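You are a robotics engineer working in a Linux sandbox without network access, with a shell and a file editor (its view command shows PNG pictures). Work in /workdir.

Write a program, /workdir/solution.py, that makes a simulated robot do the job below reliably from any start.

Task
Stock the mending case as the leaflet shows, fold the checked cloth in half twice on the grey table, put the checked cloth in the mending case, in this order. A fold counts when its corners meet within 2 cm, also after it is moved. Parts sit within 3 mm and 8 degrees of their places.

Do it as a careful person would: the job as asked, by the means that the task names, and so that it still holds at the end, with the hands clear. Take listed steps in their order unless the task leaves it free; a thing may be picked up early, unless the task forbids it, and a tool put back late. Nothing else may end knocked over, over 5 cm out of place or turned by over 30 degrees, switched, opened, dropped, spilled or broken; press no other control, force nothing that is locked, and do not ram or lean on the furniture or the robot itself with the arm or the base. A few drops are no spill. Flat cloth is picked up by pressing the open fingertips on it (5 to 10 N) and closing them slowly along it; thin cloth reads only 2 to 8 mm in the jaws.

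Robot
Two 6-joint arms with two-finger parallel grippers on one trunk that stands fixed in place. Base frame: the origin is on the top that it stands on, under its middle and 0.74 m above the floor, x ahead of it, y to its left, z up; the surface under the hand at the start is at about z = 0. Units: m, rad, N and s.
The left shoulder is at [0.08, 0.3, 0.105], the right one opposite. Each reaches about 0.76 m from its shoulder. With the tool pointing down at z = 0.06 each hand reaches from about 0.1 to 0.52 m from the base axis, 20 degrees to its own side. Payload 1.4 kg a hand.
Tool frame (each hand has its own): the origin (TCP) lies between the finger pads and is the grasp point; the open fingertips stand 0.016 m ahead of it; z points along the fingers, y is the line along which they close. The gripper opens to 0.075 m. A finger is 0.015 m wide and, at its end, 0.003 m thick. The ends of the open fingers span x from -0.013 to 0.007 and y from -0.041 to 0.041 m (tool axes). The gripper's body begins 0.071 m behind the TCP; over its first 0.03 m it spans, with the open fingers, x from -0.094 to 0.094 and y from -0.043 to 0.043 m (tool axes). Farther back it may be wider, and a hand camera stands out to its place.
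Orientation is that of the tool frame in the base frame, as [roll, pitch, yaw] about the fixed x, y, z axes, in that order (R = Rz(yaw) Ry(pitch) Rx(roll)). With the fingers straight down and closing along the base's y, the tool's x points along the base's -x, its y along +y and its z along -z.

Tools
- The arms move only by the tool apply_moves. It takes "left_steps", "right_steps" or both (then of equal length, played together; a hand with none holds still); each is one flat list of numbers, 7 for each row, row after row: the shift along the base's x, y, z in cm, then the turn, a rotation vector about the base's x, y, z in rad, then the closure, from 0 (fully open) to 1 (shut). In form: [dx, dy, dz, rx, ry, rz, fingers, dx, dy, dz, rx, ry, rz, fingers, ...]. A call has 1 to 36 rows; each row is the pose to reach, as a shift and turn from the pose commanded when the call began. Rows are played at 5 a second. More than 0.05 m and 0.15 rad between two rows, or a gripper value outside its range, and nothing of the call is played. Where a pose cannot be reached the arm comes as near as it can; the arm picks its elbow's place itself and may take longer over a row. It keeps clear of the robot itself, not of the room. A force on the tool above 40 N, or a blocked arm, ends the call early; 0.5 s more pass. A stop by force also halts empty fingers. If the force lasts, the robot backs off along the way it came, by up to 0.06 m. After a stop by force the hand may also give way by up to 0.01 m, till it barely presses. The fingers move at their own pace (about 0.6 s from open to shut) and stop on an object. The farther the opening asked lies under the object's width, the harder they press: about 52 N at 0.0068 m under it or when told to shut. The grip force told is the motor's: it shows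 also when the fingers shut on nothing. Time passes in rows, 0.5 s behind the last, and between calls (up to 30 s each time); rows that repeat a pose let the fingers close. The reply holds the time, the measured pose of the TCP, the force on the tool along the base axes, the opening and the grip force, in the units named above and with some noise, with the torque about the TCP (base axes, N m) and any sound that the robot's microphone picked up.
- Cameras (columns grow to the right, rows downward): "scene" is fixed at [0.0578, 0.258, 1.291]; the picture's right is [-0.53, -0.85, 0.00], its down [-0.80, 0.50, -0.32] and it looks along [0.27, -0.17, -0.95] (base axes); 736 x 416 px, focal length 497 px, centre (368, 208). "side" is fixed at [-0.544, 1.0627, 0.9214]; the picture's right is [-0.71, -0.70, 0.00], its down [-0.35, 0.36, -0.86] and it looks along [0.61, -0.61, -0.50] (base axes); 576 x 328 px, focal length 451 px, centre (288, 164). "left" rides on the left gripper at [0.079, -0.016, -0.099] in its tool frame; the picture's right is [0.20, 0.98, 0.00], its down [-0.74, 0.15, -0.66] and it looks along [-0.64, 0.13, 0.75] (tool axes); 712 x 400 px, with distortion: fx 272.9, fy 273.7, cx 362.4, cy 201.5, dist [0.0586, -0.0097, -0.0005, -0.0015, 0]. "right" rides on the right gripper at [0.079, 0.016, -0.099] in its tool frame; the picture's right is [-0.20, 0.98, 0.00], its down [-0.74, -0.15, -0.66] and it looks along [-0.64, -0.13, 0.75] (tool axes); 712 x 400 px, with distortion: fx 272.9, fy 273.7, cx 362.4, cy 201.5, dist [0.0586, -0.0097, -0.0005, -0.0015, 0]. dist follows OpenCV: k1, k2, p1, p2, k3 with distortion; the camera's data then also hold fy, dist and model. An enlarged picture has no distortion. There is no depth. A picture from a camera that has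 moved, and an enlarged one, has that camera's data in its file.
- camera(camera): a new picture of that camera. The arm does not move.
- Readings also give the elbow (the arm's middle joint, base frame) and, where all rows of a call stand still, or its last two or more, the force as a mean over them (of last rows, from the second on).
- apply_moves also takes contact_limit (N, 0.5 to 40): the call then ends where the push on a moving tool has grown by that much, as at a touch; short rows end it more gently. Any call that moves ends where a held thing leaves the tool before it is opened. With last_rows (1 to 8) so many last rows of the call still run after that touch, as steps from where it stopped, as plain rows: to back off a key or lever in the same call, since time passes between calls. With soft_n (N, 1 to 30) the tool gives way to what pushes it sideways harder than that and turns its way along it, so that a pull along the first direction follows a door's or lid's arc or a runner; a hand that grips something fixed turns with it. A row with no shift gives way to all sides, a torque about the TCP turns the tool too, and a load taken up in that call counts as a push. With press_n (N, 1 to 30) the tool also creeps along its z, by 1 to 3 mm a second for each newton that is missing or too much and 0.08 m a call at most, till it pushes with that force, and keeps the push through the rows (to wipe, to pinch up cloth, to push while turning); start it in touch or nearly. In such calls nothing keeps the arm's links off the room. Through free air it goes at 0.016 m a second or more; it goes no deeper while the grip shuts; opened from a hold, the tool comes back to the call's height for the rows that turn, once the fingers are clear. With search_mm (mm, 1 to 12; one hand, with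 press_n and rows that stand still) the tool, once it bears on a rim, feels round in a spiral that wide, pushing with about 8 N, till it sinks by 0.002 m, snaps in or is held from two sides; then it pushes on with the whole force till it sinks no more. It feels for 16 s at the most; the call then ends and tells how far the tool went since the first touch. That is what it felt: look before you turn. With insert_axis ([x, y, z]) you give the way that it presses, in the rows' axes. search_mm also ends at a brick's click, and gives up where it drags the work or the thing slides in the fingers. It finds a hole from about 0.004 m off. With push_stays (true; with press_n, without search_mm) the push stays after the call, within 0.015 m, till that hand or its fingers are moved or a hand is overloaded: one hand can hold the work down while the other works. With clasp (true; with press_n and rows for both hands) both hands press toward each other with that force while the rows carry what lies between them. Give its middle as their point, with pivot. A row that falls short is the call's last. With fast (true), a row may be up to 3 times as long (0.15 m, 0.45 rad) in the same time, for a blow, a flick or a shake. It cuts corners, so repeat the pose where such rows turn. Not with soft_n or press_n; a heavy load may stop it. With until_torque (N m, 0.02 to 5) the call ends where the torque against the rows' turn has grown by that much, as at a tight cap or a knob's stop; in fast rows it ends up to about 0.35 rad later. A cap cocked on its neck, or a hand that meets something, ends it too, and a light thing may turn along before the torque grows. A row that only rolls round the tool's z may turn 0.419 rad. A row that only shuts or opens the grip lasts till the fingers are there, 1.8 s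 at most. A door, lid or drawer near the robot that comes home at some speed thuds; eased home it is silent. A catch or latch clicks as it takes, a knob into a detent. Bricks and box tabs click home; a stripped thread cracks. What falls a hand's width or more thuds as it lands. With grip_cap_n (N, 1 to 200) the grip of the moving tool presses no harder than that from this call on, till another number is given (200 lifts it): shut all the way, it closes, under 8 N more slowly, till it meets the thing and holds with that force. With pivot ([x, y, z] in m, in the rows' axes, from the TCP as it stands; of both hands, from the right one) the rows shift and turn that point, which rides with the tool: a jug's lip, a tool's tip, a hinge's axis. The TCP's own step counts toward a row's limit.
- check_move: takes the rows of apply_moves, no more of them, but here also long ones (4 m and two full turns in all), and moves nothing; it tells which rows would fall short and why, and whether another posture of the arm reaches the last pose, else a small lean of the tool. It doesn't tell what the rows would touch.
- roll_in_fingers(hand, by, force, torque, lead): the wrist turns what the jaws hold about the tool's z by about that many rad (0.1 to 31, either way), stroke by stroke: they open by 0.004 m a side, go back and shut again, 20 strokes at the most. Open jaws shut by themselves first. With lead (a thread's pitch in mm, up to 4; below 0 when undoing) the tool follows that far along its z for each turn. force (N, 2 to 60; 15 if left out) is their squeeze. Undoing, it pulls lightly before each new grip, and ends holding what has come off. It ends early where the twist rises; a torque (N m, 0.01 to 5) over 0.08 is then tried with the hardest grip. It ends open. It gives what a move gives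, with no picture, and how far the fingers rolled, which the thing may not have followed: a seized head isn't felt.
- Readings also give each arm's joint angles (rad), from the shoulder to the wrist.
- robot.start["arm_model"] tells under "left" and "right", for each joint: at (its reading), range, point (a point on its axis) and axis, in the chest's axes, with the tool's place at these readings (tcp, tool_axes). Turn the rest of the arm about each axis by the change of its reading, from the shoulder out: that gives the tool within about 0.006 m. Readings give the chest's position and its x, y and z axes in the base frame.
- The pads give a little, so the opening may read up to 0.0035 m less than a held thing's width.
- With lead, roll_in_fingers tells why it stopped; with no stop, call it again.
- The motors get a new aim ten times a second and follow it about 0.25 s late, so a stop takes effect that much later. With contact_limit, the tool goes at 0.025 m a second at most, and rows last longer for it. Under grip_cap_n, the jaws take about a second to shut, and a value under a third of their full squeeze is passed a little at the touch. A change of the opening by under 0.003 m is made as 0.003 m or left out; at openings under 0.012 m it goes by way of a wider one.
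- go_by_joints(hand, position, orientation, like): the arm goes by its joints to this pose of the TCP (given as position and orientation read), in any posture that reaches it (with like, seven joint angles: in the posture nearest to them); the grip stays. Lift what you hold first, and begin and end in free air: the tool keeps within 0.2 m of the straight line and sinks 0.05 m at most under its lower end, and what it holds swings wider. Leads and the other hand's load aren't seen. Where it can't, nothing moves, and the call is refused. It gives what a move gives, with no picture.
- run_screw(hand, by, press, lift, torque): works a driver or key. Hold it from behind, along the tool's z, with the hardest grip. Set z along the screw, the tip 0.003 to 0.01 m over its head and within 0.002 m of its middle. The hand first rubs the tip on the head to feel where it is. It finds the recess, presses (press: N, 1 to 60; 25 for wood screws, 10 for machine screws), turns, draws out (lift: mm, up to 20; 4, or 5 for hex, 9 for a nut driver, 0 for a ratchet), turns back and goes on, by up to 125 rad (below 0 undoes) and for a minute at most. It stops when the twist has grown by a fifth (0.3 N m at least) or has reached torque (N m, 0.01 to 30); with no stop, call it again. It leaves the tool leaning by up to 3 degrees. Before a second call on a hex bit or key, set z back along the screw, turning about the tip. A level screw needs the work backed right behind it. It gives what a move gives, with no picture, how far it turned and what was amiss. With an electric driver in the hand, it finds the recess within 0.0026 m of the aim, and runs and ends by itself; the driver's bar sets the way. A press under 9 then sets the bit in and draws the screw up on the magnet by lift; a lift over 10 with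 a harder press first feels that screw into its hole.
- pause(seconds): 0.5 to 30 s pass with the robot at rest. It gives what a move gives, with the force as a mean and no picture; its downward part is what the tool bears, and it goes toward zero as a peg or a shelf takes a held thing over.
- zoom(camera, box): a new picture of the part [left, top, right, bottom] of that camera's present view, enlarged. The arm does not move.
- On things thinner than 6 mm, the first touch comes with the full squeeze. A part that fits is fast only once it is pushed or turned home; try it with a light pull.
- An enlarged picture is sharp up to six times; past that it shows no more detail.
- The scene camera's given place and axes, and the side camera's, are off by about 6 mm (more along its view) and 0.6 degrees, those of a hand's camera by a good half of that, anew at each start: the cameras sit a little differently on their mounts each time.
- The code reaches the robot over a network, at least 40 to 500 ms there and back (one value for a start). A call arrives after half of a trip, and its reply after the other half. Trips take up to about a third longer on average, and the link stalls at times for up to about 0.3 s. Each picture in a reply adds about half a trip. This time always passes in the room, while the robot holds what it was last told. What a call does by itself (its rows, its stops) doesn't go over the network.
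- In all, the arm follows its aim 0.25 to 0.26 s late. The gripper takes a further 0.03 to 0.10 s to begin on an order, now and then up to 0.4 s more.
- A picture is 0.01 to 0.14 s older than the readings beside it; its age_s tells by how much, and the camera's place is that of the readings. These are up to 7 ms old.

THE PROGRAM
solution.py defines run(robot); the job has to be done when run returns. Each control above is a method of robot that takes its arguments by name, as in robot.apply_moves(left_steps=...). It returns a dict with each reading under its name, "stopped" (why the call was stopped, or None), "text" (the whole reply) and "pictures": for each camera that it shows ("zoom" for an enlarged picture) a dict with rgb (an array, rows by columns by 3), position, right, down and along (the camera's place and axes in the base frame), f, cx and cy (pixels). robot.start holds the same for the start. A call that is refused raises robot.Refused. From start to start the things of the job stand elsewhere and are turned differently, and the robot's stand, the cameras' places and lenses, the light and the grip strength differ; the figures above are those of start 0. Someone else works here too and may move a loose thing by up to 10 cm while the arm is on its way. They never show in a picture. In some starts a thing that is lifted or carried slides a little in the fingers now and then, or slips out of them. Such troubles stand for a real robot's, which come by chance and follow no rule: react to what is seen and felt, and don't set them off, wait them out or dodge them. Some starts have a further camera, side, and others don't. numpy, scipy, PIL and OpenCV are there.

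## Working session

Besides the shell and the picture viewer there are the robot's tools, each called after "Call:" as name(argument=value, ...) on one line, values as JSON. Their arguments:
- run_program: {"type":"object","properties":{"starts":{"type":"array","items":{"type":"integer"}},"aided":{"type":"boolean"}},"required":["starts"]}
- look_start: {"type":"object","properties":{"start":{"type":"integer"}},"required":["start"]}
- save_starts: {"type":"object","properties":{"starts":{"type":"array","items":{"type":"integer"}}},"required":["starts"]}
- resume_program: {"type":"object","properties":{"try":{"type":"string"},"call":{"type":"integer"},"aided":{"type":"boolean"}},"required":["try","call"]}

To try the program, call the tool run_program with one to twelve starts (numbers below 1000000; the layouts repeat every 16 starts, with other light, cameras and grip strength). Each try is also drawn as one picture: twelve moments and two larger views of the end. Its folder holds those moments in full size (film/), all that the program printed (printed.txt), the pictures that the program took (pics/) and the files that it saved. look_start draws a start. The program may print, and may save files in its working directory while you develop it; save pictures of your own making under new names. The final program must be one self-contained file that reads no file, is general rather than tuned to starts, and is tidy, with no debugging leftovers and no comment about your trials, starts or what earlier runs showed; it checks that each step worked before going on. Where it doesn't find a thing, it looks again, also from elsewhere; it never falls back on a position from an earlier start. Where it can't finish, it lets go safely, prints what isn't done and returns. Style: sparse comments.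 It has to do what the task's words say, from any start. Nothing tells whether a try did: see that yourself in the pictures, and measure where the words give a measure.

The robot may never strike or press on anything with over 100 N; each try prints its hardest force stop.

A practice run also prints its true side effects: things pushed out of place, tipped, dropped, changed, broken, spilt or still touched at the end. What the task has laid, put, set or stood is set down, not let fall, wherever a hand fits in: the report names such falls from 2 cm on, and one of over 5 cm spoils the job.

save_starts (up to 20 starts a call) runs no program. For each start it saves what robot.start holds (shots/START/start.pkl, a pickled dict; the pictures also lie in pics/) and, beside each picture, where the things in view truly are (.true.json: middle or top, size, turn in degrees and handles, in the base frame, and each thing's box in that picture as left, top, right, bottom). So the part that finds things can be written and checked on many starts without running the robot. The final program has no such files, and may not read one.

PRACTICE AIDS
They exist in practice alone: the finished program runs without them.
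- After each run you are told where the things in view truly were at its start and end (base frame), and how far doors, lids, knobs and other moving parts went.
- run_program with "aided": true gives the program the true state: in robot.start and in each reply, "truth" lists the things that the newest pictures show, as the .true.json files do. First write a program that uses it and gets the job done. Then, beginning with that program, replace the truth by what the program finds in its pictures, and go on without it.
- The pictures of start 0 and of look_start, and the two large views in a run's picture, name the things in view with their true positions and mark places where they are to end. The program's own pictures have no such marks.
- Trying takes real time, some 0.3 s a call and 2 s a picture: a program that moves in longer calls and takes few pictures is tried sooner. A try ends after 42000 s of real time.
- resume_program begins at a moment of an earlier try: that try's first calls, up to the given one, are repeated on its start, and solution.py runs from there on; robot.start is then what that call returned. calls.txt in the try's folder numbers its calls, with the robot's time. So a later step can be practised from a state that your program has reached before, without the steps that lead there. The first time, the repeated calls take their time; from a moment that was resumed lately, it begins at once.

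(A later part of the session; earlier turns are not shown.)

View /workdir/v/a.png

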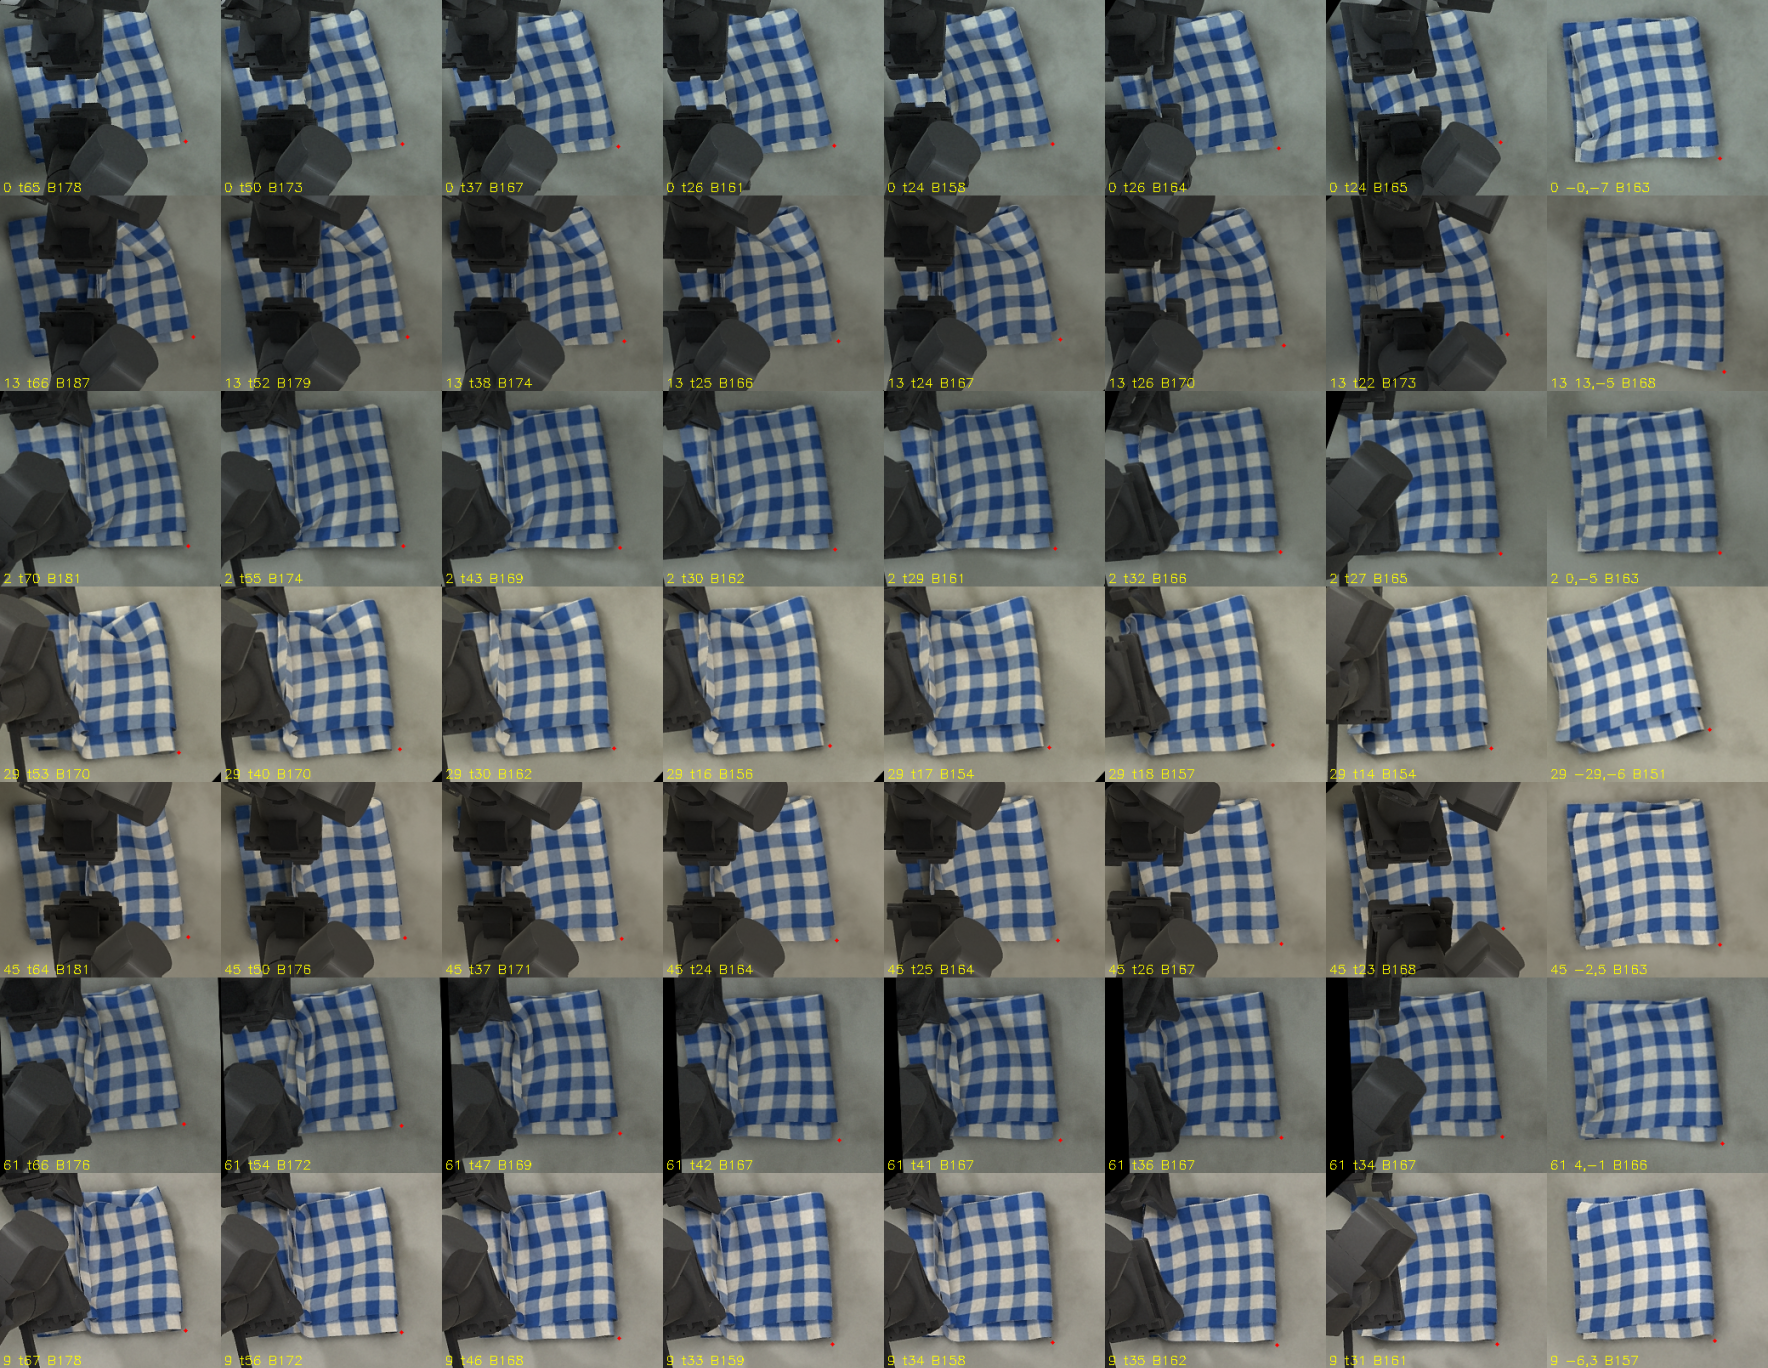

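```bash
cd /workdir && cat src/7_cloth.py
```

```text
# -------------------------------------------------------- seeing the cloth

CLOTH, LAYER = .333, .00105


def cloth_evidence(views, points, doubt=.2):
    """Above zero where the views show blue at the points, below zero where they show none."""
    points, evidence = points + 2 * LAYER * Z, 0
    for view in views:
        pixels, weight = view.project(points), view.eye[2] / ((points - view.eye) ** 2).sum(-1)
        evidence = evidence + weight * (lookup(view.blueness, pixels) - doubt) * view.shows(pixels)
    return evidence


class Sheet:
    """The rectangle round the cloth, and the share of it that the cloth fills."""

    def __init__(self, frame, size, filled=1.):
        self.frame, self.size, self.filled = frame, np.array(size), filled
    def __repr__(self): return f'sheet {np.round(place(self.frame)[:2] * 1000)} {heading(self.frame[:3, 0]):.2f} {np.round(self.size * 1000)} {self.filled:.2f}'  #D

    def folds(self, play=.04, filled=.78):
        """How often the cloth is folded in half; None if its outline fits no such folds."""
        halved = self.size < .75 * CLOTH
        return halved.sum() if self.filled > filled and (abs(self.size - CLOTH / (1 + halved)) < play).all() else None

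    def points(self, spare=0.):
        return apply(self.frame, grid(*[np.linspace(-half, half, 12) for half in self.size / 2 + spare], [0]))

    def edges(self):
        """For each edge: a frame in its middle with x inward, and the cloth's length and width from there."""
        return [(self.frame @ pose(0 * Z, rot(i * PI / 2 * Z)) @ pose(-self.size[i % 2] / 2 * X), *np.roll(self.size, i))
                for i in range(4)]

    def facing(self, direction):
        """The same rectangle with its x axis as near to the direction as can be."""
        edge, *size = max(self.edges(), key=lambda each: each[0][:3, 0] @ direction)
        return Sheet(pose(place(self.frame), edge), size, self.filled)

    def arc(self, drift, turn):
        """Closely spaced motions that drift and turn the cloth evenly; the drift turns along with the cloth."""
        middle = place(self.frame)
        shares = np.pad(np.linspace(0, 1, int((norm(drift) + .11 * abs(turn)) / .011) + 2), 2, 'edge')
        chords = (shares * np.sinc(shares * turn / 2 / PI))[:, None] * (rot(np.outer(shares * turn / 2, Z)) @ drift)
        return pose(middle + chords, rot(np.outer(shares * turn, Z))) @ pose(-middle)

    def tows(self, drift, turn):
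        """Spots by which to tow the cloth so that friction turns it as asked, each with the drift that fits it."""
        middle = place(self.frame)
        rests, spots = (self.points(spare) - middle for spare in (-.01, -.035))
        drifts = drift + grid(span(.24, .01), span(.24, .01), [0])
        drags = unit(drifts[:, None] + turn * np.cross(Z, rests))
        force, moment = drags.mean(1), np.cross(rests, drags)[..., 2:].mean(1)
        off_line = abs(force @ np.cross(Z, spots).T - moment) / (norm(force)[:, None] + 1e-6)
        misfit = norm(drifts - drift)[:, None] + 5 * off_line + .2 * abs(unit(force) @ spots.T - .04)
        return zip(misfit.min(0), middle + spots, drifts[misfit.argmin(0)])


def find_sheet(views, room, direction):
    step = .0015
    along_x, along_y = span(TABLE_HALF[0], step), span(TABLE_HALF[1], step)
    points = room.grounded(apply(room.table, grid(along_x, along_y, [0]))).reshape(len(along_x), -1, 3)
    blue = (cloth_evidence(views, points) > 0).astype(np.uint8)
    blue[blue > 0] = body_distance(points[blue > 0] + .01 * Z) > .01
    blue = cv2.morphologyEx(blue, cv2.MORPH_OPEN, np.ones((3, 3)))
    blue = cv2.morphologyEx(blue, cv2.MORPH_CLOSE, cv2.getStructuringElement(cv2.MORPH_ELLIPSE, (31, 31)))
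    _, labels, stats, _ = cv2.connectedComponentsWithStats(blue)
    areas = np.r_[0, stats[1:, cv2.CC_STAT_AREA]] * step ** 2
    if areas.max() < .004:
        return None
    middle, size, degrees = cv2.minAreaRect(points[labels == areas.argmax(), :2].astype(np.float32))
    return Sheet(planar(np.array([*middle, np.radians(degrees)])), size, areas.max() / np.prod(size)).facing(direction)


def find_corner(views, guess, along, across, reach=.03):
    """The corner near the guess from which the cloth extends along and across; None if there is none."""
    for outside, inside, step, turns in ((reach + .02, reach + .04, .002, span(.24, .06)), (.032, .06, .0008, span(.15, .025))):
        steps = np.arange(-outside, inside, step)
        fits = []
        for turn in turns:
            axes = np.array([along, across]) @ rot(turn * Z).T
            evidence = cloth_evidence(views, guess + grid(steps, steps) @ axes, .08).reshape(len(steps), -1) * step ** 2
            sums = evidence[::-1, ::-1].cumsum(0).cumsum(1)[::-1, ::-1]
            offset = steps[[*np.unravel_index(sums.argmax(), sums.shape)]] - step / 2
            fits.append((sums.max() - evidence.clip(0).sum(), (evidence > 0).sum() * step ** 2, offset, axes))
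        _, area, offset, (along, across) = max(fits, key=lambda fit: fit[0])
        if area < .0004 or offset.min() < .006 - outside:
            return None
        guess = guess + offset @ [along, across]
    return guess


# ----------------------------------------------------------------- folding

PINCH_FORCE, PIN_FORCE = 9, 3.5
T = dict(mid=(-.09, .12, .3), low=(-.06, .05, .3), last=((-.025, .04, .3), (-.004, .016, .35)), tilt2=.35, arc=((.028, .06), (.011, .032), (.009, .03)), hang=.34, inset=.027, cap=25, deep=.033, sweep=.07, land=(-.024, -.024), side=.003, force=18, lead=.01)  #D


def squeeze(rig, poses, opening, shut=.001, cap=200):
    """Shut the fingers slowly while the hands take the poses given for each opening."""
    openings = np.r_[np.linspace(opening, .012, 10)[1:], np.full(8, shut)]
    for _ in range(4):
        try:
            return rig.play({arm: ([posed(max(each, .01)) for each in openings], openings)
                             for arm, posed in poses.items()}, grip_cap_n=cap)
        except Stopped as stop:
            # Cloth that gives way between the fingers is reported as a lost hold.
            if 'left the tool' not in str(stop):
                raise
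            openings = openings[openings <= max(shut, *(arm.gap for arm in poses))]


class Fold:
    """Both hands pinch up the far end of the cloth and bring it onto the other end."""

    def __init__(self, rig, sheet):
        self.rig, self.arms = rig, rig.arms
        edge, _, width = min(sheet.edges(), key=lambda each: each[0][0, 0])
        self.onward = edge[:3, 0]
        self.corners = {arm: place(edge) - width / 2 * self.inward(arm) for arm in self.arms}
< truncated lines 176-328 >
...(.6, .55), .005

    def see_corners(self, arms, toward, reach=.03):
        """The raised first fold looks nearer than it is, so its corner is put at the known width."""
        super().see_corners(arms, toward, reach)
        left, right = self.arms
        if left in arms:
            width = (self.corners[left] - self.corners[right]) @ self.inward(right)
            dev('NOTE width', width * 1000)  #D
            self.corners[left] = self.corners[left] + (CLOTH / 2 - width) * self.inward(right)

    def make(self, beside):
        self.insets[self.rig.right] = T['inset']  #D
        self.take_up()
        self.go((.05, .08))
        self.square_up(beside + [.28, .16, 0])
        self.splays = dict(zip(self.arms, (.68, .44)))
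        dev_now(self.rig, 'lift'); dev_look(self.arms)  #D
        self.go((-.14, .17, .3), (-.18, .17, .5))
        dev_now(self.rig, 'top'); dev_look(self.arms)  #D
        self.go(T['mid'])
        dev_now(self.rig, 'mid'); dev_look(self.arms)  #D
        self.go(T['low'])
        dev_now(self.rig, 'low'); dev_look(self.arms)  #D
        before = dict(self.corners)
        self.see_corners([self.rig.right], -1, .05)
        dev_held(self.arms); dev('aim', (self.corners[self.rig.right] - before[self.rig.right]) * 1000)  #D
        turn = rot(-(self.corners[self.rig.right] - before[self.rig.right])[1] / CLOTH * Z)
        self.onward = turn @ self.onward
        self.corners = {arm: self.corners[self.rig.right] + turn @ (before[arm] - before[self.rig.right])
                        + land * self.onward + T['side'] * Y for arm, land in zip(self.arms, T['land'])}
        for stop in T['last']:
            self.settle(*stop)
            dev_step(self)  #D
        self.settle(0, .01, T['tilt2'])
        dev_now(self.rig, 'down'); dev_step(self)  #D
        self.stroke_open()
        self.leave()
        return Sheet(pose(np.mean([*self.corners.values()], 0) + (CLOTH / 4 - .02) * X), [CLOTH / 2, CLOTH / 2])

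    def stroke_open(self):
        """Let go of the pinched ridge, which now lies folded back, and stroke it flat."""
        gaps = np.array([.008, .016, .026, .036, .036])
        self.rig.play({arm: ([self.tool(arm, 0, .01, T['tilt2'], gap) for gap in gaps], gaps) for arm in self.arms})
        dev_now(self.rig, 'wide'); dev_step(self)  #D
        self.go((0, .032, .1, .036), (0, .05, 0, .036), step=.006)
        dev_now(self.rig, 'open'); dev_step(self)  #D
        for inset in (.026, .012):
            self.insets[self.rig.right] = inset
            self.stroke(-.016, 1, .06)


TOW_PATH = [(.11, -.015, 0), (0, 0, 0), (-.055, .018, 0), (-.102, -.008, 0), (-.106, -.055, 0), (-.086, -.095, 0)]


def astride(corner, lean, inward, height, gap):
    """The pose over a corner with the inner fingertip at this place and the outer one a little lower."""
    turn = rot(-.003 / max(gap + .003, .024) * Y)
    return corner @ at_tip([inward, 0, height] - gap / 2 * turn @ X, turn @ hand_down(-PI / 2, lean))


class Folder:
    """Folds the cloth and lays it in the case."""

    def __init__(self, rig):
        self.rig, self.room, self.failures = rig, rig.room, 0
        self.sheet = self.peak = None
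        self.tray = self.room.case @ pose(TRAY_MIDDLE, rot(PI / 2 * Z))
        self.beside = max(self.tray[1, 3] + .15, .55 * self.tray[1, 3] + .08) * Y

    def survey(self):
        """See all of the cloth, with a hand camera too where the scene camera's sight is blocked."""
        rig = self.rig
        area = self.sheet.points(.04) if self.sheet else self.room.free_spots(.05)
        direction, views = self.sheet.frame[:3, 0] if self.sheet else X, []
        for attempt in range(5):
            if attempt < 2:
                for arm in rig.arms:
                    arm.stand_aside(area)
                views = [rig.look(area + .3 * (area - area.mean(0)))]
            else:
                views += self.look_closer(area[cloth_evidence(views, area) == 0] if self.sheet else area)
            self.sheet = find_sheet(views, self.room, direction)
            area = self.sheet.points(.015) if self.sheet else self.room.free_spots(.05)
            if self.sheet and (cloth_evidence(views, area) == 0).mean() <= .02 * attempt:
                dev_cloth(self.sheet)  #D
                return self.sheet
        raise Trouble('the cloth was not found')

    def look_closer(self, points):
        for arm in sorted(self.rig.arms, key=lambda arm: norm(points.mean(0) - place(arm.root))):
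            tools = arm.viewpoints(points.mean(0), (.24, .42), 1500, .025)
            tools = tools[tools[:, 2, 3] > .1]
            with suppress(Trouble):
                arm.go_to_any(tools[np.argsort(.01 * arm.effort(tools) - arm.sees(tools, points).mean(1))])
                return [arm.look()]
        return []

    def slides(self, goal, turn):
        """Fingertip spots, drift and turn of slides toward the goal, best first. An open cloth needs both hands."""
        rig, sheet, middle = self.rig, self.sheet, place(self.sheet.frame)
        long = sheet.size > .75 * CLOTH
        across = Y if long.all() else sheet.frame[:3, long.argmax()] * np.sign(sheet.frame[1, long.argmax()])
        choices = []
        for part in (turn, .75 * turn, turn / 2, 0):
            drift, left_over = rot(-part / 2 * Z) @ (goal - middle) / np.sinc(part / 2 / PI), .12 * abs(turn - part)
            if long.any():
                lead = .06 * unit(drift)[0] * long.all()
                choices += [(left_over + abs(ahead - lead) / 2, dict(zip(rig.arms, middle + ahead * X + np.outer([.12, -.12], across))),
                             drift, part) for ahead in span(.06 if long.all() else .03, .03)]
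            if not long.all():
                choices += [(left_over + misfit + .01 * norm(spot - place(arm.root)), {arm: spot}, fitting, part)
                            for misfit, spot, fitting in sheet.tows(drift, part) for arm in rig.arms]
        return [choice[1:] for choice in sorted(choices, key=lambda choice: choice[0])]

    def plan_slides(self, goal, turn):
        """The cloth's motions and the hands' ways for the slides that there is room for."""
        def room_round(points):
            return np.minimum(self.room.distance(points), body_distance(points)).min()

        def ways_for(arm, points, turns):
            for twist in (0, .5, -.5, 1, -1):
                yaws = heading(arm.outward(points.mean(0))) + turns - turns.mean() + twist
                way = np.array(arm.leaning(at_tip(points, hand_down(yaws))))
                if arm.clearance(shifted(way, (.01 + points[0, 2]) * Z), 0, alone=True).min() > .012:
                    yield way

        def apart(ways):
            joints = [backward(arm.root, way) for arm, way in zip(self.rig.arms, ways)]
            return min(self.rig.left.apart(*joints).min(), .04) if ways[1:] else .04

        area = self.sheet.points(-.008) + .012 * Z
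        for spots, drift, part in self.slides(goal, turn):
            motions = self.sheet.arc(drift, part)
            tracks = {arm: self.room.grounded(apply(motions, [spot])[:, 0]) for arm, spot in spots.items()}
            if any(abs(norm(flat(track - place(arm.root))) - .39).max() > .2 for arm, track in tracks.items()):
                continue
            if room_round(apply(motions, area)) < min(room_round(area) - .005, .005):
                continue
            ways = max(product(*(ways_for(arm, track, heading(motions[:, :3, 0])) for arm, track in tracks.items())),
                       key=apart, default=None)
            if ways and apart(ways) > .02:
                yield motions, dict(zip(spots, ways))

    def slide(self, goal, turn):
        """Slide the cloth along an arc under the fingertips."""
        rig = self.rig
        for motions, ways in islice(self.plan_slides(goal, turn), 6):
            with suppress(Trouble):
                for arm in rig.arms:
                    if arm not in ways:
                        arm.stand_aside(apply(motions[::4], self.sheet.points(.05)).reshape(-1, 3))
                for arm, way in ways.items():
                    arm.set_opening(0)
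                    arm.travel(arm.raised(way[0], .05))
                if rig.allows({arm: [*way, arm.raised(way[-1], .06)] for arm, way in ways.items()}):
                    break
        else:
            raise Trouble('there is no room to slide the cloth')
        rig.carry({arm: [shifted(way[0], .01 * Z)] for arm, way in ways.items()})
        rig.play({arm: ([arm.pressing(tool, min(2 * row, 3)) for row, tool in enumerate(way)], None)
                  for arm, way in ways.items()})
        rig.carry({arm: [shifted(way[-1], .05 * Z)] for arm, way in ways.items()})
        self.sheet.frame = motions[-4] @ self.sheet.frame
        dev('slide', goal, turn, *[arm.side for arm in ways], *[tip(w[[0, -1]])[:, :2].round(2).ravel() for w in ways.values()], 'expect', self.sheet)  #D
        self.survey()

    def arrange(self, goal, yaw, play=.016):
        for attempt in range(7):
            turn = rotvec(pose(goal, rot(yaw * Z)) @ inverse(self.sheet.frame))[2]
            if max(.13 * abs(turn), norm(place(self.sheet.frame) - goal)) < play + .003 * attempt:
                return
            self.slide(goal, turn)
        raise Trouble('the cloth does not slide')

    def fold(self, kind):
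        if kind is FirstFold:
            self.sheet = self.sheet.facing(X)
            self.arrange(self.beside + [.3, .16, 0], 0)
        else:
            self.arrange(self.beside + [.285, .125, 0], -PI / 2)
        fold = kind(self.rig, self.sheet)
        if not fold.within_reach():
            raise Trouble('the cloth is out of reach')
        dev('splays', *fold.splays.values()); save_state(self, self.rig, f'ready{kind.LAYERS}')  #D
        self.sheet = fold.make(self.beside)
        self.survey()

    def fold_twice(self):
        folds = self.survey().folds()
        while folds != 2:
            if folds is None:
                raise Trouble('the cloth does not lie flat and square')
            self.fold((FirstFold, SecondFold)[folds])
            if self.sheet.folds() != folds + 1:
                raise Trouble('a fold did not come out right')
            save_state(self, self.rig, f'fold{folds + 1}')  #D
            folds += 1

    def pinch_peak(self, arm, depth):
        """Take hold of the corner where both folds meet. Returns its frame, with x along the diagonal."""
        peak = min((edge @ pose(-width / 2 * Y, rot(PI / 4 * Z)) for edge, _, width in self.sheet.edges()),
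                   key=lambda corner: norm(place(corner) - self.peak))
        peak[:3, 3], opening = self.room.grounded(place(peak)), depth + .008
        leans = np.arange(0, .9, .02)
        tools = astride(peak, leans, depth, .025, opening)
        lean = leans[(arm.reaches(tools, .08) + np.minimum(arm.clearance(tools, opening), .015)).argmax()]
        arm.set_opening(opening)
        arm.travel(*arm.leaning([astride(peak, lean, depth, .05, opening)]))
        arm.settle(astride(peak, lean, depth, .025, opening))
        arm.look()  #D
        arm.follow([arm.pressing(astride(peak, lean, depth, height, opening), share * T['force'])
                    for height, share in ((.014, 0), (.008, 0), (.004, .3), (.004, .7), (.004, 1), (.004, 1))])
        squeeze(self.rig, {arm: lambda gap: arm.pressing(
            astride(peak, lean, depth + min(opening - gap, T['lead']), .004, gap), T['force'])}, opening, 0, T['cap'])
        arm.look(); dev_cloth('shut')  #D
        with suppress(Stopped):
            self.rig.carry({arm: [shifted(arm.tool, height * Z) for height in (0, .035)]})
        dev('GAP', arm.gap * 1000); arm.look(); dev_cloth('lifted')  #D
        if arm.gap < .7 * LAYER:
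            raise Trouble('the fingers did not catch the folded cloth')
        return peak

    def draw_in(self, depth):
        """Tow the cloth over the side wall of the case, and swing it round so that it ends square to the tray."""
        rig, arm = self.rig, self.rig.right
        rig.left.stand_aside(grid(np.linspace(.1, .55, 8), np.linspace(-.4, .2, 12), [0]))
        peak = inverse(self.tray) @ self.pinch_peak(arm, depth)
        trailing, way = apply(peak, .15 * X), []
        for stop in [stop for stop in TOW_PATH[:-3] if stop[0] < peak[0, 3]] + TOW_PATH[-3:]:
            for spot in np.linspace(place(peak), stop, int(norm(stop - place(peak)) / .011) + 2)[1:]:
                peak = pose(spot, rot(heading(trailing - spot) * Z))
                trailing = apply(peak, .15 * X)
                way.append(self.tray @ peak @ at_tip([.04, 0, .043], hand_down(-PI / 2)))
        try:
            rig.carry({arm: way + [shifted(way[-1], self.tray[:3, :3] @ [.002, .012, -.03])]})
        finally:
            self.peak = tip(arm.tool)
        arm.look(); dev_cloth('laid'); dev('GAP', arm.gap * 1000)  #D
        arm.follow([shifted(arm.goal, gap / 4 * Z) for gap in (.012, .02, .03)], [.012, .02, .03])
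        arm.withdraw()
        self.sheet.frame = self.tray

    def overhang(self):
        square = Sheet(inverse(self.tray) @ self.sheet.frame, [CLOTH / 2] * 2)
        return abs(square.points()[:, :2]).max() - (CASE_SIDE - WALL)

    def stow(self):
        if self.failures:
            self.survey()
        if self.peak is None:
            self.arrange(flat(apply(self.tray, [.275, .02, 0])), -PI / 2, .025)
            self.peak = place(self.sheet.frame) + CLOTH / 4 * (X - Y)
            save_state(self, self.rig, 'slid')  #D
        if self.overhang() > .05:
            self.draw_in(.045 + .004 * self.failures)
            self.survey()
        for _ in range(3):
            dev('NOTE overhang', self.overhang() * 1000)  #D
            if self.overhang() < .004:
                return
            self.slide(flat(place(self.tray)), PI / 4 - (heading(self.sheet.frame[:3, 0]) + PI / 4) % (PI / 2))
        if self.overhang() > .01:
            raise Trouble('the cloth does not lie inside the case')

    def recover(self):
        """Lower what the hands hold, open them and lift them clear."""
        for arm in self.rig.arms:
            arm.retake_aim()
        holding = [arm for arm in self.rig.arms if arm.opening < .002 and arm.gap > .7 * LAYER]
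        if holding:
            with suppress(Trouble):
                self.rig.carry({arm: [shifted(arm.goal, min(.02 - tip(arm.goal)[2], 0) * Z)] for arm in holding})
        for arm in self.rig.arms:
            if arm in holding or tip(arm.tool)[2] < .04:
                arm.set_opening(max(arm.gap, .03))
                arm.withdraw()

    def persist(self, step):
        for self.failures in range(4):
            try:
                return step()
            except Trouble as trouble:
                dev('TROUBLE', trouble, [(x.name, x.lineno) for x in traceback.extract_tb(trouble.__traceback__)])  #D
                reason = trouble
                self.recover()
        raise reason
```

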